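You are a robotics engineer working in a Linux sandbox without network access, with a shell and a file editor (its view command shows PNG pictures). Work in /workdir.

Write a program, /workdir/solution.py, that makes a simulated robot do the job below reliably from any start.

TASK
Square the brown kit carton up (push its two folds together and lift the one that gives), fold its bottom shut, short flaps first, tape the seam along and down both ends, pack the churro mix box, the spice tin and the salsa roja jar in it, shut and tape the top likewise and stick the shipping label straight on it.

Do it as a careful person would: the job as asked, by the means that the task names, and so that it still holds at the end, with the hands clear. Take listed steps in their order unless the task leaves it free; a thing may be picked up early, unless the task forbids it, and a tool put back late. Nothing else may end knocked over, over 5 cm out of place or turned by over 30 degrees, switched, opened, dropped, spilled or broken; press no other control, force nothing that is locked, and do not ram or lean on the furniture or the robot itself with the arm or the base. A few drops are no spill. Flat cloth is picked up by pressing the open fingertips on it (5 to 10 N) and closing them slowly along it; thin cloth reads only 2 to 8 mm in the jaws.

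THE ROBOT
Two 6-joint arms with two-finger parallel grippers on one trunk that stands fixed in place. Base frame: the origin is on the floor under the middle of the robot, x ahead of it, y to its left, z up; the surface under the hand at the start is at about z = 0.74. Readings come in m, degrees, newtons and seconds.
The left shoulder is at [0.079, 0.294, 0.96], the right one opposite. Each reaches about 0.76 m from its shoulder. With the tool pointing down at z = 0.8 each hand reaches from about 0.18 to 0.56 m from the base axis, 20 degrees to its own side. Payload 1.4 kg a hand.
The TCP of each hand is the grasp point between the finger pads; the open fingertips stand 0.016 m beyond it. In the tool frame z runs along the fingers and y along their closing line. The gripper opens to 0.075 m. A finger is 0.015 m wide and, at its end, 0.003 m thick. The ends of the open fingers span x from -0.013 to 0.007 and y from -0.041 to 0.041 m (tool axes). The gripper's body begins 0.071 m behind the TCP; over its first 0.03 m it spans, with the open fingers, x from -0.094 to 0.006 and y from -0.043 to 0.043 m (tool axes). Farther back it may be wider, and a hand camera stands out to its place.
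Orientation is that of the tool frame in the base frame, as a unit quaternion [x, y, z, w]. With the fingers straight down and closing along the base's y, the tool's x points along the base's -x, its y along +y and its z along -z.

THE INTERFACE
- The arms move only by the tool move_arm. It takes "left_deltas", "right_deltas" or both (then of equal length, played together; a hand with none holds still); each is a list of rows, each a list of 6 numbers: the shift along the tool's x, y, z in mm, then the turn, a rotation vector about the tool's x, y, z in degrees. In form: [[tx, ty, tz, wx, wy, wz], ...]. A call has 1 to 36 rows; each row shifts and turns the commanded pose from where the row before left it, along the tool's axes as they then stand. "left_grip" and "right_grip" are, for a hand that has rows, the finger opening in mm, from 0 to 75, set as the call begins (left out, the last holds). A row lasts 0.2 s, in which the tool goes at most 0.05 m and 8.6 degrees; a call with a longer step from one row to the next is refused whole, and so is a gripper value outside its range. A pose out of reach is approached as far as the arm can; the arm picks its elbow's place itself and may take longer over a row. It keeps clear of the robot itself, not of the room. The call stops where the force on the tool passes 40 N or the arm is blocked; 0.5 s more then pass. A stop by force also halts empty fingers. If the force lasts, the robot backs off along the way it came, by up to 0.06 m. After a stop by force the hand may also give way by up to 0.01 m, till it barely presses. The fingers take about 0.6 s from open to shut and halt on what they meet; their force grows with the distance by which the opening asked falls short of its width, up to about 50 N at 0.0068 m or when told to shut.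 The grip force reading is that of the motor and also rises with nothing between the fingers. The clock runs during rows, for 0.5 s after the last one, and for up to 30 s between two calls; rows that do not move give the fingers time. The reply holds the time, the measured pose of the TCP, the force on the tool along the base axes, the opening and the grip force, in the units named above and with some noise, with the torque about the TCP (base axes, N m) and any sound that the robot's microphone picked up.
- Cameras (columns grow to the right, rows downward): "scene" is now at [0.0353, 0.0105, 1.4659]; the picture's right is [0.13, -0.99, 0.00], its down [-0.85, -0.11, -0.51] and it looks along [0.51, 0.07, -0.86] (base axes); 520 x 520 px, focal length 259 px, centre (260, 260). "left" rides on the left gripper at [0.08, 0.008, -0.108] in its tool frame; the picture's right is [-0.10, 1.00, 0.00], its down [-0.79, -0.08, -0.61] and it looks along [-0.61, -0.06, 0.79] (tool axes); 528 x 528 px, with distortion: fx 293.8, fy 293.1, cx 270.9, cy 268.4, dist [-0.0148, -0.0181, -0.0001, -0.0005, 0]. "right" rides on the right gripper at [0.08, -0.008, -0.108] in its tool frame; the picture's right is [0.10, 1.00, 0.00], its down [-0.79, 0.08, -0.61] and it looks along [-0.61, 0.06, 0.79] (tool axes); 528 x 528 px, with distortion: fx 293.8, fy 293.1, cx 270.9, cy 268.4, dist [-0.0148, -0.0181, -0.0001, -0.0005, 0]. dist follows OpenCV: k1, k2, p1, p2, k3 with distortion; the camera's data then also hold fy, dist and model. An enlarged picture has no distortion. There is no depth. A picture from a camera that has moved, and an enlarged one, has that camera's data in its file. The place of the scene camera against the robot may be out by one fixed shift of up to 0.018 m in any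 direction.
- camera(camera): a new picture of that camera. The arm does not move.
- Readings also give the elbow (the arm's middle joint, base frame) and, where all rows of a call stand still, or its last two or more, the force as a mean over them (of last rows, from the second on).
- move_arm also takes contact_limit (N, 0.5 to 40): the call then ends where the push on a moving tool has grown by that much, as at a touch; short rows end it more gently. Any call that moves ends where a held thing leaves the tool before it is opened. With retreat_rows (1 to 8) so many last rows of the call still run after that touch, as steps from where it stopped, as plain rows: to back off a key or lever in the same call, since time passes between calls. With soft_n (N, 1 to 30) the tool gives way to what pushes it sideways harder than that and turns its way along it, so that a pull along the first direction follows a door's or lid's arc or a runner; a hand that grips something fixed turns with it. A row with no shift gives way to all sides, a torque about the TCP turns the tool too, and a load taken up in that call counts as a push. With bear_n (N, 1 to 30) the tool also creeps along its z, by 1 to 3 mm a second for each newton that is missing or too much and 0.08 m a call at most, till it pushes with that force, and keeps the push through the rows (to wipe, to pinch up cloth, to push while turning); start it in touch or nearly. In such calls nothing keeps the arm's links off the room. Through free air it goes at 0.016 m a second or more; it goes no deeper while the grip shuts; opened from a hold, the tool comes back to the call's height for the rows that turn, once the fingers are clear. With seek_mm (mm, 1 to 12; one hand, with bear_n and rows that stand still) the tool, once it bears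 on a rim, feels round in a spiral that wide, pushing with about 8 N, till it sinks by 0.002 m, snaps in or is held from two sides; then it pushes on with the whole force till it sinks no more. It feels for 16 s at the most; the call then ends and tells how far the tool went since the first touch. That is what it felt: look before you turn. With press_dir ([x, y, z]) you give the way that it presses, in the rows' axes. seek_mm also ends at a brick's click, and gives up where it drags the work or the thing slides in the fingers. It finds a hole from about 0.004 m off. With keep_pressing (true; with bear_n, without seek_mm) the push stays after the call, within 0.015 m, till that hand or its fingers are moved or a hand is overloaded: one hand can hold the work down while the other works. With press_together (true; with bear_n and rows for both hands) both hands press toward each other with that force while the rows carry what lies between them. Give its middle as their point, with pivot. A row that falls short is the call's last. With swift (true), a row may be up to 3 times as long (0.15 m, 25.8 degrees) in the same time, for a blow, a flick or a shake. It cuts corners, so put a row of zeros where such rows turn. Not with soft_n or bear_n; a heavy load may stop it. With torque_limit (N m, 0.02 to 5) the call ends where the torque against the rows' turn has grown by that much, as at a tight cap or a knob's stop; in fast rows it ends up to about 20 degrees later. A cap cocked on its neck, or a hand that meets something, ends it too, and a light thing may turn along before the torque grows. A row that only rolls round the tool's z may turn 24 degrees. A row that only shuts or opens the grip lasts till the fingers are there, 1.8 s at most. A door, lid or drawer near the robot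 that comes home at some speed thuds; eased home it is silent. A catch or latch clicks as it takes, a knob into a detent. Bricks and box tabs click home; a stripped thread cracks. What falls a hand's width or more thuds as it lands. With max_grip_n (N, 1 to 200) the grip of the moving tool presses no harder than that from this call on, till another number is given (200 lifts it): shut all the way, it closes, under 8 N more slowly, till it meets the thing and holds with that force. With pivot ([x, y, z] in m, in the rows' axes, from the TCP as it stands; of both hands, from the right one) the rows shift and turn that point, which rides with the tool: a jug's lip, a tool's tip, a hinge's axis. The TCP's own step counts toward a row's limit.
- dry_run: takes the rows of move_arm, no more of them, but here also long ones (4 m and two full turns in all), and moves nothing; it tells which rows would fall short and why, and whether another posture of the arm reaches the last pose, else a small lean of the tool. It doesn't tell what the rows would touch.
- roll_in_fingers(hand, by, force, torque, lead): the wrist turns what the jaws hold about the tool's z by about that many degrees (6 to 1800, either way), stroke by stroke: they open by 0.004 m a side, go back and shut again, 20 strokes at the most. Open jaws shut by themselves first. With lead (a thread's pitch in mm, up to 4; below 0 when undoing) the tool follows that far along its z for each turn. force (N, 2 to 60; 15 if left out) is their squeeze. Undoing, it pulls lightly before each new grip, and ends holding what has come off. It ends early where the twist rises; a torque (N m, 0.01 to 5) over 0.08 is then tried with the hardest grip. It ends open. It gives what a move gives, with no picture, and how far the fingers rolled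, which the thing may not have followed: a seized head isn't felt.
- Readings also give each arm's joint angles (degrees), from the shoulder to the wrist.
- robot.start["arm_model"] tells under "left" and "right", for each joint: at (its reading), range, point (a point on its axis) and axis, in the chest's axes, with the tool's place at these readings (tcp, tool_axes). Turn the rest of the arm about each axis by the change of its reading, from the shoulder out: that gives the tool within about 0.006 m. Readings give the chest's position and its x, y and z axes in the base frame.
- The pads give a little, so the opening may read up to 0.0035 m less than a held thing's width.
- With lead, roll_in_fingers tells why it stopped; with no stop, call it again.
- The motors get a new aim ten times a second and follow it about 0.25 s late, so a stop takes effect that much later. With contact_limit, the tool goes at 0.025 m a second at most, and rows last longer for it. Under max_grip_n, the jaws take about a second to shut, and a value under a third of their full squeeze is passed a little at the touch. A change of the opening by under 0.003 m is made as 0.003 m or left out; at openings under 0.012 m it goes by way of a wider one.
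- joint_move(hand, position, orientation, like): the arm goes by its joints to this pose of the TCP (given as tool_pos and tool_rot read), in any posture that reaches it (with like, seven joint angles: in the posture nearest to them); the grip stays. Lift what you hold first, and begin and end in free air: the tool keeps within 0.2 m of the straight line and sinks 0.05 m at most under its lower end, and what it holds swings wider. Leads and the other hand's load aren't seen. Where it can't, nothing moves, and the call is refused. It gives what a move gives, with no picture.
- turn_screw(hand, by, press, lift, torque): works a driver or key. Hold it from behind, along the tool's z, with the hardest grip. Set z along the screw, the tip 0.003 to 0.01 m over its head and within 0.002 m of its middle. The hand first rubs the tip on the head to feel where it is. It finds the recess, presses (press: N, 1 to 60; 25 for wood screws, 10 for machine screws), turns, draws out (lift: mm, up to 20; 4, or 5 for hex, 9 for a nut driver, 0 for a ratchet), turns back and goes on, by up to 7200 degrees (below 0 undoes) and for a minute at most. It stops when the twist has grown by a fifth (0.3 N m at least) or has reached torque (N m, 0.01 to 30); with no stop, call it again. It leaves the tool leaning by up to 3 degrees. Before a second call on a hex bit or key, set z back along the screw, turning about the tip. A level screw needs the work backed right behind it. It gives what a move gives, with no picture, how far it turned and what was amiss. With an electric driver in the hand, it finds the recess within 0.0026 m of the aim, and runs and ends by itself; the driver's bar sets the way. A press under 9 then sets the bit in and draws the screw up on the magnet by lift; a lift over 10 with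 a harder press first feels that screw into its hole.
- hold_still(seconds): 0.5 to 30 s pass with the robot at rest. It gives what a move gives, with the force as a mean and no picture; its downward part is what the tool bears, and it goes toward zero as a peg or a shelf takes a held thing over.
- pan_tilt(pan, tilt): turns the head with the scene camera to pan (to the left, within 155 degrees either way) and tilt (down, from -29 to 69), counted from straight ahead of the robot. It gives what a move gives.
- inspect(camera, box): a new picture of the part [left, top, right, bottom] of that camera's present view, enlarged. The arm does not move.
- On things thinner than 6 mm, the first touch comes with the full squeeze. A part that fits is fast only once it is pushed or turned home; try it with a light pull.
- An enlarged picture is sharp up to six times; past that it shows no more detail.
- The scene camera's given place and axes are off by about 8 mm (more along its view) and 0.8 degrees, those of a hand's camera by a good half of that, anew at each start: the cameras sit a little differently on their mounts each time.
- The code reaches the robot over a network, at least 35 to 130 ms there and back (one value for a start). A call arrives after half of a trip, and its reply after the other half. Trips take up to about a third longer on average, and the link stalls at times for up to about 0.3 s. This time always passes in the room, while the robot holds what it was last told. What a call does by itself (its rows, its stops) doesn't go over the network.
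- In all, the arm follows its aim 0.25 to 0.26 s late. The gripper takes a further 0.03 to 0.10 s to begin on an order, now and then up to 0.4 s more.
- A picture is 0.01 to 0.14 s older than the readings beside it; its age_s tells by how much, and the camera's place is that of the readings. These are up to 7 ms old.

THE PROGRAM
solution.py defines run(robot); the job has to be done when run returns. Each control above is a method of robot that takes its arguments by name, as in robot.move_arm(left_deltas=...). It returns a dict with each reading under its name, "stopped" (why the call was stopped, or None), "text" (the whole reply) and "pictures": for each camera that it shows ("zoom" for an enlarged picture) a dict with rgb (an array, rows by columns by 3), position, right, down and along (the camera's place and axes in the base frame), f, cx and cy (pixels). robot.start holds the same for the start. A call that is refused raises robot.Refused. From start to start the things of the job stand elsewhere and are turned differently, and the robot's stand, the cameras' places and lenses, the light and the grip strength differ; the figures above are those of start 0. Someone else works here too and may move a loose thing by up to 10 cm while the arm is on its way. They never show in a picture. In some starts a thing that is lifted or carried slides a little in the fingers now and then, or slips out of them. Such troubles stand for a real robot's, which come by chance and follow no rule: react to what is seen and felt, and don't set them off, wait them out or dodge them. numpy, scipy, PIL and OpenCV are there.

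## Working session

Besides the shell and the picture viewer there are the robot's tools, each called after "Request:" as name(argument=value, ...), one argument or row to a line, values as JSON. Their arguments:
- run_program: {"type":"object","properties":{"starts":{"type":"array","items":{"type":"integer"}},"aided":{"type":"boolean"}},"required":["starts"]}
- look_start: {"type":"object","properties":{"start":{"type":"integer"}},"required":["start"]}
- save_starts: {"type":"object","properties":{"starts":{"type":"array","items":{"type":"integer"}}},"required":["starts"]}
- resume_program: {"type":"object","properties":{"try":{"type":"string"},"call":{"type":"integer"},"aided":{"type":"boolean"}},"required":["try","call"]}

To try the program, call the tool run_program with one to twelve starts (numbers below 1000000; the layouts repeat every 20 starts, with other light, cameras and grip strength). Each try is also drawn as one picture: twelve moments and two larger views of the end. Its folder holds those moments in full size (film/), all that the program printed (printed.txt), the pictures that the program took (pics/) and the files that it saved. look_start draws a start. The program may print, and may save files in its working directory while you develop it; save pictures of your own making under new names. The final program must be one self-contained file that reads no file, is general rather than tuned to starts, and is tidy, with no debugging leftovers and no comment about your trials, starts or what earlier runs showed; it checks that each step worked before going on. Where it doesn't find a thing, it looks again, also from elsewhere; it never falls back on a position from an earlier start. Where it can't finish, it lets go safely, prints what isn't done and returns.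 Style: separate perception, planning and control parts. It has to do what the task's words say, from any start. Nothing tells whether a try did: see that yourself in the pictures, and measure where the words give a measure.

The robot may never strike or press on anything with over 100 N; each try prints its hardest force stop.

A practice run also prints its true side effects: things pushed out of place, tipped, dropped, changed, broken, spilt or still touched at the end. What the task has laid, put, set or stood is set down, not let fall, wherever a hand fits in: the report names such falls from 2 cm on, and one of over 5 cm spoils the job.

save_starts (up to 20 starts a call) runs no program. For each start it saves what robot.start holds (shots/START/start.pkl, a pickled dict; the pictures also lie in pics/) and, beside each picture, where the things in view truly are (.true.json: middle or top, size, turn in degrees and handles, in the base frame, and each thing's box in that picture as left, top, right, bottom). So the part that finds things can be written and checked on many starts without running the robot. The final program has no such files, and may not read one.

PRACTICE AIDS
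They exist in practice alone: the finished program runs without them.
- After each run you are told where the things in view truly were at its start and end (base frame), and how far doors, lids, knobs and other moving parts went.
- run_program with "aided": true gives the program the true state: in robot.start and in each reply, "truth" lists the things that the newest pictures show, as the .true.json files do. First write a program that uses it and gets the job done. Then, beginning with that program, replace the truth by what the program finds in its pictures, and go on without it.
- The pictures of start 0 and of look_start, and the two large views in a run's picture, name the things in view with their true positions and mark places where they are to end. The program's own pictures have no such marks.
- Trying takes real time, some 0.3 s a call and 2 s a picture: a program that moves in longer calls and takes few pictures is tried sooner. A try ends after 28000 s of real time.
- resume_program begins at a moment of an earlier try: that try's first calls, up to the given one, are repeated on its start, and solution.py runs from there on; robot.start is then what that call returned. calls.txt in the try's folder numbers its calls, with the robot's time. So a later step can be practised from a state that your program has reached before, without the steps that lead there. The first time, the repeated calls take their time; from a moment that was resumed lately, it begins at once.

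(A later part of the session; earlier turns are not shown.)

```bash
cd /workdir && cat src/58_places.py src/60_rig.py src/70_bench.py
```

```text
# ======================================================================================
# Planning: where on the table each part of the job is done
# ======================================================================================

def turning_sweep(start, goal, angle, solids):
    (poses, lengthwise, _), _ = plan_turning(start, goal, angle, solids)
    strokes = [(hand, [shifted(T, -SIDE[hand] * off * along) for T, along in zip(poses[hand], lengthwise) for off in (0, .03)])
               for hand in HANDS]
    return Swept(strokes, [start, goal])


def plan_standing(lying, goal, solids):
    """The angle by which to roll the squared carton onto one of its ends."""
    return max((-90, 90), key=lambda angle: plan_turning(lying, goal, angle, solids)[1] - angle / 300)


class Places:
    """The carton's places for squaring, taping, packing and labelling."""

    def __init__(self, flat, table, solids):
        front, self.flat = table[0], flat.place
        self.taping = np.array([max(.425, front + .105), -.165, -82])
        self.labelling = [self.taping, self.taping + [0, -.035, 17], self.taping + [0, -.06, 0], self.taping + [0, .08, 0]]
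        packings = [(x, y, -88) for y in (-.035, -.06) for x in (.4, .38, .36) for x in [max(x, front + .1)]]
        self.packing = np.array(max(packings, key=lambda place: min(
            clearance(surface_points(Carton(place, ON_BOTTOM).faces()), 0, solids[1:]), .055)))
        places = [flat.place, *itertools.product(np.arange(.34, .51, .03), np.arange(-.14, .05, .03), (-100, -90, -80))]
        plans = list(plan_squaring(places, table, solids))
        scores = [score - 1.5 * flat.off(place) - .1 * (k > 0) for k, (place, (_, score)) in enumerate(zip(places, plans))]
        if max(scores) < -3:
            raise Failure("there is no place to square the carton")
        best = np.argmax(scores)
        self.squaring, (styles, self.squaring_score) = np.array(places[best]), plans[best]
        lying, standing = Carton(self.squaring), Carton(self.taping, ON_FLAPS)
        packing = Carton(self.packing, ON_BOTTOM)
        self.early = Swept(squaring_strokes(flat.but(place=self.squaring), styles).items(),
                           [flat.but(place=place) for place in np.linspace(flat.place, self.squaring, 5)])
        self.early += turning_sweep(lying, standing, plan_standing(lying, standing, solids), solids)
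        self.late = self.turning_over_sweep(standing, solids) + turning_sweep(packing, Carton(self.taping, ON_BOTTOM), 0, solids)

    def turning_over_sweep(self, standing, solids):
        standing, packing = standing.but(short=90, long=90), Carton(self.packing, ON_BOTTOM)
        (lying, angle), _ = plan_turning_over(standing, packing, solids)
        return turning_sweep(standing, lying, angle, solids) + turning_sweep(lying, packing, angle, solids)


# ======================================================================================
# Control: the robot, moved in true (calibrated) poses
# ======================================================================================

ROW_TIME, ROW_SHIFT, ROW_TURN, ROWS_A_CALL = .2, .048, 8.2, 36


class Stopped(Failure):
    """The robot ended a move early."""


class Load:
    """What a hand carries: its name, its pose in the tool frame, its weight and where that acts."""

    def __init__(self, name, T, weight=0., middle=(0, 0, 0)):
        self.name, self.T, self.weight, self.middle = name, T, weight, apply(T, middle)


class Rig:
    def __init__(self, robot, room):
        self.robot, self.room, self.calibration = robot, room, Calibration()
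        self.reply, self.read_poses, self.readings, self.widths = {}, {}, {}, {}
        self.read(robot.start)
        self.commanded = dict(self.read_poses)
        self.aims = {hand: Aim(self.tool(hand)) for hand in HANDS}
        self.openings = dict(self.widths)
        self.loads = {hand: None for hand in HANDS}
        self.scene = robot.start["pictures"]["scene"]

    def read(self, reply):
        self.reply = reply
        for hand in HANDS:
            self.read_poses[hand] = pose(reply[hand + "_tool_pos"], Rotation.from_quat(reply[hand + "_tool_rot"]).as_matrix())
            self.readings[hand] = np.delete(reply[hand + "_joint angles"], 2)
            exact = inverse(hand, self.read_poses[hand])[0]
            if np.abs(exact - self.readings[hand]).max() < .5:
                self.readings[hand] = exact
            self.widths[hand] = reply[hand + "_gripper_width"]

    def angles(self, hand):
        return self.readings[hand] + self.calibration.offsets[hand]

    def tool(self, hand):
        return forward(hand, self.angles(hand))

    def balls(self, hand, width=None):
        load = self.loads[hand]
        carried = thing_balls(load.name, load.T) if load else NO_BALLS
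        return np.vstack([hand_balls(self.widths[hand] if width is None else width), carried])

    def body(self, hand):
        return arm_balls(hand, self.angles(hand), self.balls(hand))

    def recalibrate(self, calibration):
        self.calibration = calibration
        self.aims = {hand: Aim(self.tool(hand)) for hand in HANDS}

    def command_for(self, hand, q, aim=None):
        """The pose to command so that the arm comes to rest at the true angles q."""
        ahead = q - self.calibration.offsets[hand]
        if self.loads[hand]:
            ahead = ahead + give(hand, q, self.loads[hand].middle, self.loads[hand].weight * Z)
        if aim is not None and aim.force.any():
            ahead = ahead + give(hand, q, aim.at, aim.force)
        return forward(hand, np.clip(ahead, LIMITS[:, 0] + .5, LIMITS[:, 1] - .5))

    def send(self, commands, openings=None, **options):
        """Plays lists of commanded poses, one per row."""
        count = max(len(poses) for poses in commands.values())
        for first in range(0, count, ROWS_A_CALL):
            call = dict(options)
            for hand, poses in commands.items():
                rows = []
                for k in range(first, min(count, first + ROWS_A_CALL)):
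                    target = poses[min(k, len(poses) - 1)]
                    step = inv(self.commanded[hand]) @ target
                    rows.append(np.r_[1000 * step[:3, 3], rotation_vector(step[:3, :3])].tolist())
                    self.commanded[hand] = target
                call[hand + "_deltas"] = rows
                if first == 0 and hand in (openings or {}):
                    self.openings[hand] = openings[hand]
                    call[hand + "_grip"] = 1000 * float(openings[hand])
            self.read(self.robot.move_arm(**call))
            stop = self.reply["stopped"]
            if stop:
                self.commanded.update({hand: self.read_poses[hand] for hand in commands})
                if "held thing" in stop and not any(self.loads[hand] for hand in commands):
                    done = first + int(next((word for word in stop.split() if word.isdigit()), ROWS_A_CALL))
                    return self.send(self.paced({hand: poses[done:] or poses[-1:] for hand, poses in commands.items()}), **options)
                self.aims.update({hand: Aim(self.tool(hand)) for hand in commands})
                raise Stopped(stop)

    def stroke(self, paths, speed=.12, turning=35, openings=None, wait=0., **options):
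        """Takes the hands through their lists of aims or poses, in step and in straight lines."""
        paths = {hand: [a if isinstance(a, Aim) else Aim(a) for a in path] for hand, path in paths.items()}
        commands = {hand: [] for hand in paths}
        last, aims = dict(self.commanded), dict(self.aims)

        def command(hand, aim):
            q, margin = inverse(hand, aim.T)
            if margin < -15:
                raise Failure(f"a pose is out of the {hand} arm's reach")
            return self.command_for(hand, q, aim)

        for k in range(max(len(path) for path in paths.values())):
            goals = {hand: path[min(k, len(path) - 1)] for hand, path in paths.items()}
            ends = {hand: command(hand, aim) for hand, aim in goals.items()}
            spans = np.array([gap(last[hand], ends[hand]) for hand in paths]).max(0)
            count = max(1, int(np.ceil((spans / [speed, turning]).max() / ROW_TIME - .1)))
            for hand in paths:
                drift = inv(command(hand, aims[hand])) @ last[hand]
                for t in np.arange(1, count + 1) / count:
                    commands[hand].append(command(hand, aims[hand].toward(goals[hand], t)) @ between(drift, np.eye(4), t))
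            last.update(ends)
            aims.update(goals)
        self.aims = aims
        rest = round(wait / ROW_TIME)
        self.send(self.paced({hand: poses + poses[-1:] * rest for hand, poses in commands.items()}), openings, **options)

    def paced(self, commands, factor=1):
        """Splits the rows that are too long."""
        result = {hand: [] for hand in commands}
        last = dict(self.commanded)
        for poses in zip(*commands.values()):
            spans = np.array([gap(last[hand], T) for hand, T in zip(commands, poses)]).max(0)
            count = int((spans / [ROW_SHIFT, ROW_TURN]).max() / factor) + 1
            for hand, T in zip(commands, poses):
                result[hand] += [between(last[hand], T, (k + 1) / count) for k in range(count)]
                last[hand] = T
        return result

    def grip(self, openings, wait=.4, **options):
        self.send({hand: [self.commanded[hand]] * max(1, round(wait / ROW_TIME)) for hand in openings}, openings, **options)

    def pause(self, seconds):
        while seconds > .4:
            self.read(self.robot.hold_still(seconds=min(seconds, 30.)))
            seconds -= 30

    def travel(self, goals, openings=None, ignoring=()):
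        """Brings the hands to their poses through free air, together where they can."""
        openings = openings or {}
        solids = self.room.without(*ignoring)
        balls = {hand: self.balls(hand, max(self.widths[hand], openings.get(hand, 0))) for hand in HANDS}
        targets = {}
        for hand, T in goals.items():
            targets[hand], margin = inverse(hand, T)
            if margin < 0:
                raise Failure(f"a pose is out of the {hand} arm's reach")
        for order in itertools.permutations(goals):
            at, routes = {hand: self.angles(hand) for hand in HANDS}, {}
            try:
                for hand in order:
                    other = arm_balls(OTHER[hand], at[OTHER[hand]], balls[OTHER[hand]])
                    routes[hand] = find_route(hand, at[hand], targets[hand], balls[hand], solids, other)
                    at[hand] = targets[hand]
                break
            except Failure:
                if order[-1] == next(iter(goals)):
                    raise
        pace = 1 if any(self.loads[hand] for hand in goals) else 2
        rows = {hand: self.timed(hand, route, pace) for hand, route in routes.items()}
        if len(rows) == 2:
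            first, second = order
            for delay in range(len(rows[first]) + 1):
                timing = {first: rows[first], second: rows[second][:1] * delay + rows[second]}
                count = max(len(q) for q in timing.values())
                timing = {hand: np.array(q + q[-1:] * (count - len(q))) for hand, q in timing.items()}
                if apart(*(arm_balls(hand, timing[hand], balls[hand]) for hand in HANDS)).min() > .03:
                    break
            rows = timing
        commands = {hand: [self.command_for(hand, q) for q in angles[1:]] for hand, angles in rows.items()}
        self.aims.update({hand: Aim(T) for hand, T in goals.items()})
        self.send(self.paced(commands, pace), openings, **({"swift": True} if pace > 1 else {}))

    @staticmethod
    def timed(hand, route, pace):
        """The joint angles at each row of a route, slower around its corners."""
        rows = [route[0]]
        for a, b in zip(route, route[1:]):
            tools = forward(hand, np.linspace(a, b, 9))
            span = max((np.array(gap(p, q)) / [ROW_SHIFT, ROW_TURN]).max() for p, q in zip(tools, tools[1:])) * 8.3
            steps = np.ones(int(span / pace) + 1 + (pace > 1))
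            steps[[0, -1]] = 1 / pace
            rows += [a + (b - a) * t for t in np.cumsum(steps) / steps.sum()]
        return rows

    def settle(self, *hands, within=.002):
        """Moves hands that stand in free air by what they still lack to their aims."""
        commands = {}
        for hand in hands:
            lack = self.aims[hand].T @ inv(self.tool(hand))
            distance, angle = gap(self.aims[hand].T, self.tool(hand))
            if distance > within or angle > 1.5:
                commands[hand] = [lack @ self.commanded[hand]]
        if commands:
            self.send(self.paced(commands))

    def holds(self, hand):
        """Whether the jaws are still as far apart as their load keeps them."""
        load = self.loads[hand]
        return load is not None and (load.name == LABEL or abs(self.widths[hand] - gripped_width(load.name)) < .007)

    def idle(self, hand):
        return self.loads[hand] is None and not self.aims[hand].force.any()

    def lag(self, hand):
        """From where the aimed point of the tool is to where it should be."""
        aim = self.aims[hand]
        return apply(aim.T, aim.at) - apply(self.tool(hand), aim.at)

    def exerted(self, hand):
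        """The force that the aimed point of the tool exerts, judged by the yielding of the joints."""
        aim = self.aims[hand]
        return aim.force + np.linalg.solve(compliance(hand, self.angles(hand), aim.at), self.lag(hand))

    def heard(self, sound):
        return any(sound in line.partition("heard:")[2] for line in self.reply["text"].splitlines())

    def lacking(self, hand, push):
        """The force along the push that would take up the hand's lag in that direction."""
        return self.lag(hand) @ push / (push @ compliance(hand, self.angles(hand), self.aims[hand].at) @ push)

    def face_table(self):
        """Turns the head, where the scene camera rides on it, to the middle of the table."""
        if "head pan, tilt" in self.robot.start:
            self.read(self.robot.pan_tilt(pan=-15, tilt=57))
            self.scene = self.robot.camera(camera="scene")["pictures"]["scene"]

    def view(self, camera, around=None, bare=()):
        """A new view; the scene camera's is enlarged to the given points. What a bare hand holds is not masked."""
        if around is None:
            picture = self.robot.camera(camera=camera)["pictures"][camera]
        else:
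            whole = View("scene", self.scene, picture_pose(self.scene) @ self.calibration.errors["scene"])
            uv, size = whole.project(around), np.array(whole.rgb.shape[1::-1])
            low, high = np.clip(uv.min(0), 0, size - 60), np.clip(uv.max(0), 60, size)
            picture = self.robot.inspect(camera="scene", box=[int(c) for c in (*low, *high)])["pictures"]["zoom"]
        view = View(camera, picture, picture_pose(picture))
        view.readings = dict(self.readings)
        view.mount = view.T if camera == "scene" else inv(self.read_poses[camera]) @ view.T
        view.T = self.calibration.camera_pose(view)
        for hand in HANDS:
            view.hide(*(arm_balls(hand, self.angles(hand), hand_balls(self.widths[hand])) if hand in bare else self.body(hand)))
        if camera == "scene" and np.linalg.norm(view.T[:2, 3]) > .2:
            view.hide(np.linspace([0, 0, .6], [0, 0, 1.45], 30), np.full(30, .035))
            view.hide(np.array([[.03, y, 1.47] for y in (-.05, 0, .05)]), np.full(3, .06))
        return view


# ======================================================================================
# Control: keeping track of the things on the table, and carrying them
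# ======================================================================================

SURE = .4  # the least fit at which a thing counts as seen
NEAR, FAR = (.02, .02, 8), (.12, .12, 30)


def planned(plan, score, what):
    if score <= -9:
        raise Failure(f"no way to {what}")
    return plan


class Bench:
    def __init__(self, robot):
        self.room = Room()
        self.rig = Rig(robot, self.room)
        self.table = None
        self.carton = None
        self.poses, self.homes = {}, {}
        self.packed = {}  # poses in the carton
        self.lost = set()

    def rest(self, *hands):
        goals = {hand: rest_pose(hand) for hand in hands if gap(self.rig.tool(hand), rest_pose(hand))[0] > .04}
        if goals:
            self.rig.travel(goals)

    def idle_hands(self):
        return [hand for hand in HANDS if self.rig.idle(hand)]

    def overview(self):
        return [self.rig.view("scene", CORNERS * [.3, .24, .04] + [.5, y, TABLE + .04]) for y in (.25, -.17, -.6)]

    def survey(self):
        """Finds all things and calibrates the arms and cameras on them."""
        rig, room = self.rig, self.room
        room.solids["unknown"] = UNKNOWN
        rig.face_table()
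        rig.travel({hand: rest_pose(hand) for hand in HANDS}, dict.fromkeys(HANDS, OPEN))
        views = self.overview()
        self.table, (carton, fit) = find_table(views), find_flat_carton(views)
        if fit < .15:
            raise Failure("the flat carton is not to be seen")
        carton = carton.place
        found = {name: find_thing(views, name, whereabouts(name, carton, self.table)) for name in SHAPES}
        looks = [look_poses(hand, apply(planar(*carton, TABLE), [.075 - .11 * SIDE[hand], 0, 0]), room.without(), 5)
                 for hand in HANDS]
        for poses in zip(*looks):
            rig.travel(dict(zip(HANDS, poses)))
            views += [rig.view(hand) for hand in HANDS]
        calibration, carton, places, share = calibrate(views, carton, {n: p for n, (p, q) in found.items() if q > SURE})
        if share < .6:
            raise Failure("the cameras do not agree on the things' places")
        rig.recalibrate(calibration)
        self.table = find_table(views[:3])
        room.solids[LEAFLET] = leaflet_solids(find_leaflet(views[:3], carton)[0])
        self.note_carton(Carton(carton, corner=FLAT))
        self.poses = {}
        for name, place in places.items():
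            self.confirm(name, views, resting(name, *place))
        for name in sorted(set(SHAPES) - set(self.poses)):
            self.find(name, whereabouts(name, carton, self.table), views)
        room.solids["feeder"] = [solid(self.poses[LABEL], FEEDER_SIZE, FEEDER_MIDDLE)]
        del room.solids["unknown"]

    def note(self, name, T):
        self.poses[name], self.room.solids[name] = T, thing_solids(name, T)
        self.lost.discard(name)

    def note_carton(self, carton):
        self.carton, self.room.solids["carton"] = carton, sheets(carton.faces())

    def sight_carton(self, *guesses):
        """The best fit of the carton in a new view, near the first guess or else far around all."""
        views = [self.rig.view("scene", self.carton.T[:3, 3] + CORNERS * [.2, .25, .1])]
        fits = [fit_carton(views, guesses[0], NEAR)]
        if fits[0][1] < .5:
            fits += [fit_carton(views, guess, FAR) for guess in guesses]
        return max(fits, key=lambda found: found[1])

    def see_carton(self, *other_guesses):
        """Measures the carton, with the idle hands out of the way where they hide too much of it."""
        carton, fit = self.sight_carton(self.carton, *other_guesses)
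        if fit < SURE and self.idle_hands():
            self.rest(*self.idle_hands())
            carton, fit = self.sight_carton(self.carton, *other_guesses)
        if fit > .22:
            self.note_carton(carton)
        return fit > .22

    def expect_carton(self):
        """Makes sure that the carton has stayed in its place while the hands came to it."""
        carton, fit = self.sight_carton(self.carton)
        if fit > SURE and carton.off(self.carton.place) > .016:
            self.note_carton(carton)
            raise Failure("the carton is not where it was")

    def confirm(self, name, views, T):
        """Whether the views show the thing about at this pose; if so, its true pose is noted."""
        place, fit = fit_thing(views, name, place_of(T), (.012, .012, 8))
        if fit > SURE:
            self.note(name, resting(name, *place))
        return fit > SURE

    def find(self, name, where=None, views=()):
        """Looks for a thing with the scene camera, then with the idle hands from above."""
        rig, where = self.rig, where or on_table(self.table)
        others = [apply(T, ROLL * (other == GUN)) for other, T in self.poses.items()
                  if other != name and other in self.room.solids]

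        def allowed(x, y):
            return np.all([where(x, y)] + [np.hypot(x - p[0], y - p[1]) > .035 for p in others], 0)

        if not views:
            self.rest(*self.idle_hands())
        views = list(views) or self.overview()
        lookouts = [(hand, np.array([self.table[0] + depth, SIDE[hand] * y, TABLE]))
                    for hand in sorted(self.idle_hands(), reverse=name == GUN)
                    for depth, y in ((.15, .15), (.25, .05), (.15, .35 if hand == LEFT else .5))]
        for hand, target in [(None, None)] + lookouts:
            if hand:
                self.rest(*set(self.idle_hands()) - {hand})
                rig.travel({hand: look_poses(hand, target, self.room.without(), 1)[0]})
                views.append(rig.view(hand))
            place, fit = max((find_thing(some, name, allowed) for some in (views, views[-1:])), key=lambda found: found[1])
            if fit > SURE:
                return self.note(name, resting(name, *place))
        raise Failure(f"the {name} is not to be seen")

    def take(self, hand, name, grasp):
        """Picks a thing up; false if it is not where it was or is missed."""
        rig = self.rig
        rig.travel({hand: backed(self.poses[name] @ grasp, APPROACH)}, {hand: OPEN})
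        if not self.confirm(name, [rig.view(hand)], self.poses[name]):
            return False
        at = self.poses[name] @ grasp
        rig.stroke({hand: [backed(at, .045), at]}, wait=.2)
        if gap(rig.tool(hand), at)[0] < .012:
            rig.grip({hand: 0}, max_grip_n=SQUEEZES[name])
            if abs(rig.widths[hand] - gripped_width(name)) < .006:
                del self.room.solids[name]
                self.homes.setdefault(name, self.poses[name])
                rig.loads[hand] = Load(name, inv(rig.tool(hand)) @ self.poses[name], WEIGHTS[name], ROLL * (name == GUN))
                rig.stroke({hand: [shifted(at, (.05 if name == GUN else .02) * Z)]})
                return True
        rig.grip({hand: OPEN}, max_grip_n=200)
        rig.stroke({hand: [backed(at, APPROACH)]})
        return False

    def put(self, hand, goal):
        """Sets what the hand holds down at the goal and backs away."""
        rig, load = self.rig, self.rig.loads[hand]
        at = goal @ inv(load.T)
        rig.travel({hand: shifted(at, (.04 if load.name == GUN else .02) * Z)})
        rig.stroke({hand: [shifted(at, -.002 * Z)]}, speed=.08)
        if not rig.holds(hand):
            raise Failure(f"the {load.name} has slipped out of the fingers")
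        rig.loads[hand] = None
        rig.stroke({hand: [at]})
        rig.grip({hand: OPEN}, max_grip_n=200)
        self.note(load.name, resting(load.name, *place_of(rig.tool(hand) @ load.T)))
        rig.stroke({hand: [backed(at, APPROACH)]}, speed=.2)
        if not self.confirm(load.name, [rig.view(hand)], self.poses[load.name]):
            self.find(load.name)

    def carry(self, name, choose, hands=HANDS):
        """Carries a thing to the best of the goals; choose() gives these and their costs."""
        for _ in range(3):
            hand, grasp, goal = plan_transfer(name, self.poses[name], *choose(), self.room.without(name), hands)
            self.rest(*set(self.idle_hands()) - {hand})
            if self.take(hand, name, grasp):
                return self.put(hand, goal)
            self.find(name)
        raise Failure(f"the {name} could not be picked up")

    def back_off(self):
        """Draws the hands back from whatever they touch, each the way that gains it most room."""
        rig, solids = self.rig, self.room.without()
        for hand in HANDS:
            if rig.loads[hand] and not rig.holds(hand):
                self.lost.add(rig.loads[hand].name)
                rig.loads[hand] = None
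            if not rig.loads[hand] and rig.openings[hand] < rig.widths[hand] - .0015:
                rig.grip({hand: min(rig.widths[hand] + .015, OPEN)}, max_grip_n=200)
        rig.stroke({hand: [rig.tool(hand)] for hand in HANDS})
        for _ in range(3):
            paths = {}
            for hand in HANDS:
                T = rig.tool(hand)
                ways = unit([Z, -T[:3, 2], Z - T[:3, 2], Z - T[:3, 2] + SIDE[hand] * Y - X])
                margin, room = ease(hand, np.array([T] + [shifted(T, .045 * way) for way in ways]), rig.balls(hand), solids)
                if room[0] < .025 and (margin[1:] > 0).any():
                    paths[hand] = [shifted(T, .045 * ways[room[1:].argmax()])]
            if paths:
                rig.stroke(paths, speed=.08)

    def let_go(self):
        """Frees the hands, sets down what they hold and takes them to their rests."""
        self.back_off()
        for hand in HANDS:
            load = self.rig.loads[hand]
            if load and load.name != LABEL:
                self.put(hand, self.poses[load.name])
        self.rest(*HANDS)
```

```bash
cd /workdir && cat src/54_carton.py src/56_packing.py
```

```text
# ======================================================================================
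# Planning: strokes on the carton
# ======================================================================================

SKID = .006  # so far open, the right hand's lower finger rides on the table and the upper one meets the fold
FOLD_TIPS = {LEFT: fingertip(0, -1), RIGHT: fingertip(SKID, 1)}
SQUEEZE, CARTON_WEIGHT = 10., .9


def poses_of(aims):
    return np.array([aim.T for aim in aims])


def fold_aim(carton, hand, style, along, up, force=(0, 0), lean=51):
    """A fingertip at a place in the carton's cross-section."""
    tilt, skew = style
    R = rot(Z, skew) @ rot(X, tilt) @ frame(SIDE[hand] * sin(lean) * X - cos(lean) * Z, -Y)
    return Aim(carton.ground @ placed(R, FOLD_TIPS[hand], np.array([along, 0, up])),
               carton.ground[:3, :3] @ [force[0], 0, force[1]], FOLD_TIPS[hand])


def raising(carton, styles, corner, push, slack=0.):
    """Both hands on the two folds at this corner angle, pushed toward each other."""
    fold = np.array([LENGTH / 2, BOARD]) + (BREADTH + slack) * np.array([cos(corner), sin(corner)])
    force = push * unit(fold + [LENGTH / 2, 0])
    lean = np.interp(corner, [50, 100], [51, 62])
    return {LEFT: fold_aim(carton, LEFT, styles[LEFT], -LENGTH / 2 - slack, .002, (force[0], -3), lean),
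            RIGHT: fold_aim(carton, RIGHT, styles[RIGHT], *fold, -force)}


def skidding(carton, styles, off, up, push=0., press=0.):
    """Both hands beside the folds of the flat carton."""
    return {LEFT: fold_aim(carton, LEFT, styles[LEFT], -LENGTH / 2 - off, .002 + up, (push, -press)),
            RIGHT: fold_aim(carton, RIGHT, styles[RIGHT], LENGTH / 2 + BREADTH + off, .007 + up, (-push, -press))}


def squaring_strokes(carton, styles):
    steps = [skidding(carton, styles, .02, up) for up in (.04, 0)] + [raising(carton, styles, c, 0) for c in (30, 70, 100, 135)]
    return {hand: poses_of([step[hand] for step in steps]) for hand in HANDS}


def plan_squaring(places, table, solids):
    """For each place of the flat carton: each hand's tilt and skew for squaring it there, and a score."""
    styles = {LEFT: [(tilt, skew) for tilt in (0, 10, 20) for skew in (-15, 0, 15)], RIGHT: [(0, skew) for skew in (-25, -12, 0)]}
    origin = Carton((0, 0, 0), corner=FLAT)
    strokes = {hand: np.array([squaring_strokes(origin, dict.fromkeys(HANDS, style))[hand] for style in styles[hand]])
               for hand in HANDS}
    dislikes = {hand: np.abs(np.array(styles[hand]) - [10 * (hand == LEFT), 0]).sum(1) / 100 for hand in HANDS}
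    outline = surface_points(origin.faces())
    for place in places:
        T = planar(*place, 0)
        if min(apply(T, [[-.14, 0, 0], [.29, 0, 0]])[:, 0]) < table[0] + .04 or clearance(apply(T, outline), .008, solids[1:]) < 0:
            yield None, -9
        else:
            scores = {hand: graded(merit(hand, T @ strokes[hand], hand_balls(0), solids, .005), dislikes[hand]) for hand in HANDS}
            yield {hand: styles[hand][scores[hand].argmax()] for hand in HANDS}, sum(s.max() for s in scores.values())


def sliding_path(start, goal):
    return np.array([planar(*place, TABLE) for place in np.linspace(start.place, goal.place, 4)])


def plan_sliding(start, goal, solids):
    """The right hand's open fingertips pressed on the flat carton, along its way."""
    styles = list(itertools.product((.03, .075, .12), (-.035, 0), range(0, 360, 30), (-30, -15, 0, 15)))
    grips = np.array([placed(frame(-Z, heading(yaw)) @ rot(Y, lean), fingertip(), np.array([x, y, .012])) for x, y, yaw, lean in styles])
    strokes = sliding_path(start, goal) @ grips[:, None]
    dislikes = np.abs(np.array(styles) - [.075, 0, 0, 0]) @ [3, 3, 0, .01]
    return pick(strokes, merit(RIGHT, strokes, hand_balls(OPEN), solids, .012), dislikes)


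def attitudes(directions, rolls=range(0, 360, 30)):
    return np.array([frame(z, Z + .01 * Y) @ rot(Z, roll) for z in directions for roll in rolls])


def cone(axis, angles):
    """Directions at these angles from an axis."""
    axes = frame(axis, np.array([.3, .5, .8]))
    return [axes @ (sin(a) * heading(b) + cos(a) * Z) for a in angles for b in np.arange(0, 360, min(360, 15 / (sin(a) + .01)))]


def touching(hand, strokes, boards, solids, width=0.):
    """The merit of strokes (n, steps, 4, 4) in which only the tips may touch each step's boards."""
    balls = hand_balls(width)
    merits = merit(hand, strokes, balls, solids, .012)
    away = np.linalg.norm(balls[:, None, :3] - [fingertip(width, finger) for finger in (-1, 1)], axis=-1).min(1)
    body = np.c_[balls[:, :3], balls[:, 3] + np.minimum(.08 * away - .002, .004)][away > .012]
    for k, step in enumerate(boards):
        keep = merits > 0
        middles, radii = arm_balls(hand, inverse(hand, strokes[keep, k])[0], body)
        merits[keep] = np.minimum(merits[keep], .6 + clearance(middles, radii, step) / .008)
    return merits


def at_tips(axes, points, tip=fingertip()):
    """Tool poses (n, steps, 4, 4) with axes (n, steps or 1, 3, 3) that have the tip at the points (steps, 3)."""
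    axes = np.broadcast_to(axes, (len(axes), len(points), 3, 3))
    poses = np.broadcast_to(np.eye(4), axes.shape[:2] + (4, 4)).copy()
    poses[..., :3, :3], poses[..., :3, 3] = axes, points - axes @ tip
    return poses


def graded(merits, dislikes):
    return np.where(merits > 0, merits - dislikes, -9)


def pick(strokes, merits, dislikes):
    scores = graded(merits, dislikes)
    return strokes[scores.argmax()], scores.max()


def pick_pair(strokes, scores, balls, enough=.03):
    """The best stroke of each hand among those in which the two arms keep apart, step by step."""
    best, bodies = {}, {}
    for hand in HANDS:
        usable = np.flatnonzero(scores[hand] > -9)
        if not len(usable):
            return None, -9
        middles, radii = arm_balls(hand, inverse(hand, strokes[hand][usable])[0], balls[hand])
        intrusion = (radii - SIDE[hand] * middles[..., 1]).max(-1).mean(-1)
        chosen = np.union1d(*(np.argsort(weight * intrusion - scores[hand][usable])[:12] for weight in (0, 25)))
        best[hand], bodies[hand] = usable[chosen], (middles[chosen], radii)
    room = np.array([apart((middles, bodies[LEFT][1]), bodies[RIGHT]).min(-1) for middles in bodies[LEFT][0]])
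    joint = graded(np.minimum(1.5 * room / enough - .5, 1), 1 - (scores[LEFT][best[LEFT], None] + scores[RIGHT][best[RIGHT]]) / 2)
    chosen = np.unravel_index(joint.argmax(), joint.shape)
    return {hand: strokes[hand][best[hand][k]] for hand, k in zip(HANDS, chosen)}, joint.max()


TURNING_GAPS = .07, .055, .04  # of the left fingers


def turning_path(start, goal, angle):
    """Poses of the carton as it is lifted, rolled about its length and set down."""
    path = [start.T]
    height = TABLE + .165 if angle else start.T[2, 3] + .025
    for t in np.linspace(0, 1, 2 + max(1, abs(angle) // 30)):
        place = start.place + (goal.place - start.place) * t
        middle = start.T[:3, 3] + (goal.T[:3, 3] - start.T[:3, 3]) * t
        R = rot(Z, place[2] - start.place[2]) @ start.T[:3, :3] @ rot(X, angle * t)
        path.append(pose([*middle[:2], height], R))
    return np.array(path + [pose(goal.T[:3, 3], path[-1][:3, :3])])


def plan_turning(start, goal, angle, solids):
    """The left hand's two fingertips turn the carton and keep a loose one square; the right hand's one is its pivot."""
    path = turning_path(start, goal, angle)
    rise = .018 * path[-1][2, :3] * (goal.stance == ON_BOTTOM)
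    ends = {hand: apply_all(path, rise - SIDE[hand] * END * X) for hand in HANDS}
    boards = [[solid(T, [2 * END, .25, 2 * FLANK])] for T in path]
    styles = np.array([(skew, roll) for skew in (-45, -30, -15, 0, 15, 22, 30) for roll in range(0, 360, 15)
                       if abs(sin(roll)) > .7 or not start.loose])
    grips = np.array([rot(X, roll) @ frame(X, Z) @ rot(Y, skew) for skew, roll in styles])
    left = at_tips(path[:, :3, :3] @ grips[:, None], ends[LEFT])
    dislikes = np.abs(styles[:, 0]) / 200 + start.loose * (1 - np.abs(sin(styles[:, 1])))
    picks = [(*pick(left, touching(LEFT, left, boards, solids, width), dislikes + 15 * (TURNING_GAPS[0] - width)), width)
             for width in TURNING_GAPS]
    left, left_score, width = max(picks, key=lambda found: found[1])
    yaws = np.array([rot(Z, azimuth(T[:3, 0])) for T in path])
    axes = attitudes(cone(-X, (15, 30, 45, 58)))
    right = at_tips(yaws @ axes[:, None], ends[RIGHT])
    on_edge = np.abs(axes[:, 0, 0]) < .2
    right, right_score = pick(right, touching(RIGHT, right, boards, solids), .6 * (1 + axes[:, 0, 2]) + .3 * on_edge)
    return ({LEFT: left, RIGHT: right}, path[:, :3, 0], width), min(left_score, right_score)


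def plan_turning_over(start, goal, solids):
    """The carton halfway from standing bottom up to standing on its bottom, and the angle of both quarter turns."""
    place = (start.place + goal.place) / 2
    ways = [(Carton(place, short=90, long=90), -90), (Carton(place, base=90), 90)]
    scores = [min(plan_turning(*ends, angle, solids)[1] for ends in ((start, lying), (lying, goal))) for lying, angle in ways]
    return ways[np.argmax(scores)], max(scores)


def on_flap(carton, wall, angle, radius, along=0.):
    """A point on the outside of an upper flap that is folded in by the angle, and the way to push it."""
    out = {"left": -X, "right": X, "front": Y, "back": -Y}[wall]
    hinge = out * LENGTH / 2 + (SHORT_HINGE - LONG_HINGE) * Z if wall in SHORT else out * BREADTH / 2
    normal = out * cos(angle) + Z * sin(angle)
    point = hinge + radius * (Z * cos(angle) - out * sin(angle)) + BOARD * normal + along * (Y if wall in SHORT else X)
    return apply(carton.lid, point), -carton.lid[:3, :3] @ normal


def against_flap(carton, wall, steps, axes, along=0., width=0.):
    """Strokes (n, steps, 4, 4) whose fingers just touch a flap at each angle and radius, the ways to push,
    and how far the tips stay off the flap."""
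    points, pushes = map(np.array, zip(*(on_flap(carton, wall, angle, radius, along) for angle, radius in steps)))
    radial = np.array([on_flap(carton, wall, angle, radius + 1, along)[0] for angle, radius in steps]) - points
    strokes = at_tips(axes[:, None], points)
    edges = np.einsum("nij,pj->npi", axes, finger_edges(width) - fingertip())
    off = np.where(edges @ radial.T < FLAP - np.array(steps)[:, 1], edges @ pushes.T, 0).max(1)
    strokes[..., :3, 3] -= off[..., None] * pushes
    return strokes, pushes, off


FOLDING_GAP, FLAP_RADIUS = .05, .058
BACKING = [(-35, .033), (2, .033)]  # so near its crease, a flap holds the carton against a push from the other side


def folding(*angles):
    return [(angle, FLAP_RADIUS) for angle in angles]


def plan_short_flaps(carton, deepest, solids):
    """Each hand backs and folds its short flap with both fingers, which keeps the carton square."""
    steps = BACKING + folding(-20, 0, 20, 40, 55, 85, 112, deepest)
    strokes, scores, pushes = {}, {}, {}
    boards = [sheets(carton.but(short=max(angle, 0)).faces()) for angle, _ in steps]
    styles = np.array(list(itertools.product(range(10, 50, 8), (-1, 1), (-15, 0, 15), (-8, 0, 8))))
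    for hand in HANDS:
        axes = np.array([carton.lid[:3, :3] @ rot(Z, yaw) @ rot(X, roll) @ rot(Y, -SIDE[hand] * lean) @ frame(-Z, side * X)
                         for lean, side, yaw, roll in styles])
        strokes[hand], pushes[hand], off = against_flap(carton, hand, steps, axes, 0, FOLDING_GAP)
        merits = touching(hand, strokes[hand], boards, solids, FOLDING_GAP)
        scores[hand] = graded(merits, np.abs(styles - [30, 0, 0, 0]) @ [.005, 0, .02, .02] + 20 * off[:, 1])
    poses, score = pick_pair(strokes, scores, dict.fromkeys(HANDS, hand_balls(FOLDING_GAP)))
    return (poses, pushes), score


FAR_FLAP = folding(-20, 0, 18, 38, 62, 90)

# The near long flap: its angle, and the left hand's roll about the seam and its opening.
NEAR_FLAP = np.array([(0, 22, .06), (18, 22, .06), (36, 18, .06), (55, 12, .06), (72, 5, .05), (90, 0, .036)])
HOLD_ALONG = -.055


def plan_long_flaps(carton, solids):
    """The right fingertip shuts the far flap while the left hand grips the near one; that hand then shuts it and stands on both."""
    R = carton.lid[:3, :3]

    def boards(far, near):
        return sheets(carton.but(short=90, long=np.maximum([far, near], 0)).faces())

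    wanted = R @ unit([-.6, -.1, -1])
    axes = attitudes(cone(wanted, (0, 12, 24, 36)), range(0, 360, 20))
    right, far_pushes, off = against_flap(carton, "front", FAR_FLAP, axes, HOLD_ALONG + .065)
    right_scores = graded(touching(RIGHT, right, [boards(angle, 0) for angle, _ in FAR_FLAP], solids),
                          1 - axes[:, :, 2] @ wanted + 30 * off[:, 2:].max(1))

    points, near_pushes = map(np.array, zip(*(on_flap(carton, "back", angle, FLAP_RADIUS, HOLD_ALONG) for angle in NEAR_FLAP[:, 0])))
    middle = on_flap(carton, "back", 0, .048, HOLD_ALONG)[0] + BOARD / 2 * near_pushes[0]
    styles = np.array(list(itertools.product((10, 20, 30, 40), (-1, 1), (-10, 0, 10, 20))))
    left = np.array([[pose(middle, R @ rot(Y, -lean) @ frame(-Z, side * X))]
                     + [placed(R @ rot(X, roll) @ rot(Z, yaw) @ rot(Y, -lean) @ frame(-Z, side * X), fingertip(width, side), point)
                        for (_, roll, width), point in zip(NEAR_FLAP, points)] for lean, side, yaw in styles])
    left_boards = [boards(0, 0)] + [boards(90, angle) for angle in NEAR_FLAP[:3, 0]]
    left_scores = graded(touching(LEFT, left, left_boards, solids, NEAR_FLAP[0, 2]), np.abs(styles - [30, -1, 0]) @ [.01, .1, .005])

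    count = len(FAR_FLAP)
    steps = np.arange(count + len(NEAR_FLAP))
    poses, score = pick_pair({LEFT: left[:, np.maximum(steps - count + 1, 0)], RIGHT: right[:, np.minimum(steps, count - 1)]},
                             {LEFT: left_scores, RIGHT: right_scores}, {LEFT: hand_balls(NEAR_FLAP[0, 2]), RIGHT: hand_balls(0)})
    return poses and ((poses[RIGHT][:count], far_pushes), poses[LEFT][0], (poses[LEFT][count:], near_pushes)), score


def gun_pose(roller, way, elevation):
    """The upright gun with its roller at a point; at elevation 0 the handle leads along the way."""
    u = -(way * cos(elevation) + Z * sin(elevation))
    v = Z * cos(elevation) - way * sin(elevation)
    return placed(np.c_[u, v, np.cross(u, v)], ROLLER, roller)


BEND = np.pi / 2 * ROLLER_RADIUS  # the roller's way round an edge
TAIL = END + BEND + .052  # where the tape begins and ends
FIRST_WALL, LAST_WALL = 112, 2  # the gun's elevation on the right and on the left wall
TAPING_GRASP = gun_grasp(1, -2)


def on_seam(carton, along, elevation, off=0.):
    """The gun with its roller on the tape's way, counted from the middle toward the left end, and the way to press."""
    past = abs(along) - END
    angle = 90 * np.clip(past / BEND, 0, 1)
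    normal = -np.sign(along) * sin(angle) * X + cos(angle) * Z
    touch = np.array([-np.clip(along, -END, END), 0, BOARD - max(past - BEND, 0)])
    roller = apply(carton.lid, touch + (ROLLER_RADIUS + off) * normal)
    return gun_pose(roller, -carton.lid[:3, 0], elevation), -carton.lid[:3, :3] @ normal


def plan_taping(carton, solids):
    """The left hand's hold on the top while the roller is on the left wall."""
    poses = np.array([on_seam(carton, *step)[0] @ TAPING_GRASP for step in ((END + BEND, LAST_WALL, .012), (TAIL, LAST_WALL))])
    balls = np.vstack([hand_balls(gripped_width(GUN)), thing_balls(GUN, inv(TAPING_GRASP))])
    axes = attitudes(cone(-Z, (0, 12, 24, 36, 45)))
    spots = np.array(list(itertools.product((-.03, 0, .03), (-.04, 0, .04), [BOARD])))
    holds = np.concatenate([at_tips(axes[:, None], apply(carton.lid, [spot])) for spot in spots])
    merits = touching(LEFT, holds, [sheets(carton.but(short=90, long=90).faces())], solids)
    middles, radii = arm_balls(RIGHT, inverse(RIGHT, poses)[0], balls)
    usable = merits > 0
    room = apart(arm_balls(LEFT, inverse(LEFT, holds[usable, 0])[0], hand_balls(0)), (middles.reshape(-1, 3), np.tile(radii, 2)))
    merits[usable] = np.minimum(merits[usable], room / .03 - .4)
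    dislikes = (1 + holds[:, 0, 2, 2]) + np.repeat(2 * spots[:, 0] + .06 + 2 * np.abs(spots[:, 1]), len(axes))
    return pick(holds[:, 0], merits, dislikes)


# ======================================================================================
# Planning: packing and labelling
# ======================================================================================

FLOOR = 2 * BOARD + .004  # the height at which goods are let go

# The least and the most x, y, yaw, roll and pitch at which each of the goods is let go, in the carton's plan.
SLOTS = {BOX: ((-.032, .028, 175, -22, -4), (-.024, .036, 185, 0, 9)),
         TIN: ((.04, -.04, 170, 0, -4), (.065, -.03, 195, 22, 9)),
         JAR: ((.05, .026, 150, -22, -4), (.07, .04, 210, 0, 9))}


def improve(score, values, low, high, rounds=5, count=30):
    """A random search from each row of values on; gives the best values and their scores."""
    random = np.random.default_rng(0)
    for k in range(rounds):
        steps = random.normal(0, .4 * .6 ** k, (len(values), count, len(low))) * np.subtract(high, low)
        steps[:, 0] = 0
        trials = np.clip(values[:, None] + steps, low, high)
        scores = score(trials)
        values = trials[np.arange(len(values)), scores.argmax(1)]
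    return values, scores.max(1)


def symmetries(name):
    return np.array([planar(0, 0, yaw, 0) for yaw in range(0, 360, 30 if name == JAR else 180)])


def in_carton(carton, name, values, height):
    """Poses of one of the goods for values (..., 5) as in SLOTS, with its lowest edge at the height."""
    T = np.zeros(values.shape[:-1] + (4, 4))
    T[..., :3, :3] = Rotation.from_euler("ZXY", values[..., 2:].reshape(-1, 3), degrees=True).as_matrix().reshape(T[..., :3, :3].shape)
    T[..., :2, 3], T[..., 2, 3], T[..., 3, 3] = values[..., :2], height + np.abs(T[..., 2, :3]) @ GOODS[name] / 2, 1
    return carton.ground @ T


def resting_in(name, T):
    """Where in the carton's plan a thing comes to lie that is let go at the pose T."""
    return planar(T[0, 3], T[1, 3] - .025 * T[1, 2], azimuth(T[:3, 0]), 2 * BOARD + GOODS[name][2] / 2)


def packing_room(carton, name, poses, grips, beside):
    """How much room the left hand and the thing have; touching other goods matters less than touching the carton."""
    faces = carton.faces()
    boards = sheets(np.concatenate([faces[:4], faces[5::2]]))
    q, margin = inverse(LEFT, poses @ grips)
    hand = arm_balls(LEFT, q, hand_balls(gripped_width(name) + .008))
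    outline = np.unique(SHAPES[name][0].reshape(-1, 3).round(4), axis=0)
    thing = outline @ np.swapaxes(poses[..., :3, :3], -1, -2) + poses[..., None, :3, 3]
    soft = np.minimum(clearance(thing, 0, boards + beside), clearance(*hand, beside))
    return np.minimum(np.minimum(clearance(*hand, boards), soft + .005), (margin - 4) / 300)


def plan_packing_grasps(carton, name, beside):
    """The best grasps on one of the goods, and the room that each leaves in the carton."""
    reach = (GOODS[name][0] - GOODS[name][1]) / 2 * .95
    grips = np.array([pose([x, 0, GOODS[name][2] / 2 - .02 + .016 * cos(lean)], frame(-Z, X) @ rot(Y, lean))
                      for lean in range(-45, 10, 9) for x in sorted({-reach, 0, reach})])
    low, high = SLOTS[name]
    rooms = improve(lambda v: packing_room(carton, name, in_carton(carton, name, v, FLOOR), grips[:, None], beside),
                    np.tile(np.mean(SLOTS[name], 0), (len(grips), 1)), low, high)[1]
    best = [k for k in np.argsort(-rooms)[:3 if name == JAR else 6] if rooms[k] > min(.004, rooms.max() - .002)]
    return grips[best], rooms[best]


def packing_picks(name, poses, grips, rooms, solids):
    """Scores (poses, symmetries, grips) for picking one of the goods up with each packing grasp."""
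    turned = symmetries(name)[:, None] @ grips
    picks = handling(LEFT, poses, turned.reshape(-1, 4, 4), solids).reshape(len(poses), len(turned), -1)
    return graded(np.minimum(picks, .4), -100 * rooms)


def plan_packing_way(carton, name, grip, beside):
    """Tool poses from the carton's floor up to above its flaps."""
    low, high = np.array(SLOTS[name])
    values, way = np.mean(SLOTS[name], 0)[None], []
    for rise, play in ((0, 0), (.022, 1), (.05, 1), (.08, 1), (.115, 1), (.15, .5), (.19, 0)):
        def score(trials):
            room = packing_room(carton, name, in_carton(carton, name, trials, FLOOR + rise), grip, beside)
            return np.minimum(room, .025) - np.abs(trials - values[:, None]) @ [.02, .02, 2e-5, 2e-5, 2e-5]

        values = improve(score, values, low, high, count=50)[0]
        way.append(in_carton(carton, name, values[0], FLOOR + rise) @ grip)
        low, high = values[0] + play * np.outer([-1, 1], [.012, .014, 6, 9, 4])
    return np.array(way)


PINCH, PINCH_GAP = np.array([0, -.042, 0]), .02  # where the fingertips meet on the label's overhang
TAPPING = 7.


def plan_label(label, carton, solids):
    """The left hand's pinch, the label's pose in it and on the carton, the way to lay it and the right hand's taps on it."""
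    boards = sheets(carton.faces())
    styles = np.array(list(itertools.product(range(-60, 61, 15), (-1, 1), (0, 10, 20, 30))))
    flat = np.array([placed(rot(Z, yaw) @ frame(Y, side * X), fingertip(), PINCH + .02 * sin(yaw) * X) for yaw, side, _ in styles])
    pinches = flat @ np.array([about(fingertip(), X, -side * pitch) for _, side, pitch in styles])
    strokes = label @ np.stack([pinches @ pose(-.045 * Z), pinches, pose(.07 * Z) @ pinches], 1)
    picks = graded(merit(LEFT, strokes, hand_balls(PINCH_GAP), solids + boards, .005), np.abs(styles) @ [.004, 0, .012])
    best = -9, None
    for side, tilt in itertools.product((-1, 1), (28, 35, 42)):
        spot = carton.lid @ planar(0, side * (FLANK - LABEL_SIZE[0] / 2 - .003), -90, BOARD)
        arc = [spot @ pose([0, ahead, up]) @ about(PINCH, X, -tilt) for ahead, up in ((.025, .11), (.025, .07), (.009, .04), (0, .011))]
        layings = np.array(arc) @ flat[:, None]
        scores = graded(np.minimum(merit(LEFT, layings, hand_balls(.008), solids + boards, .004), picks + 1), tilt / 100 - picks)
        k = scores.argmax()
        if scores[k] > best[0]:
            best = scores[k], (pinches[k], inv(flat[k]), spot, layings[k])
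    if best[1] is None:
        return None, -9
    spot, laying = best[1][2:]
    styles = np.array(list(itertools.product((0, 15, 30, 45), (-1, 1))))
    axes = np.array([carton.lid[:3, :3] @ rot(Y, lean) @ frame(-Z, side * X) for lean, side in styles])
    taps = at_tips(axes[:, None], apply(spot, [(0, y, 0) for y in np.linspace(.046, -.046, 5)]))
    merits = touching(RIGHT, taps, [boards], solids, .056)
    room = apart(arm_balls(RIGHT, inverse(RIGHT, taps[:, 0])[0], hand_balls(.04)), arm_balls(LEFT, inverse(LEFT, laying[-1])[0], hand_balls(0)))
    taps, score = pick(taps, np.minimum(merits, room / .03 - .3), styles[:, 0] / 150)
    return (*best[1], taps), min(best[0], score)
```

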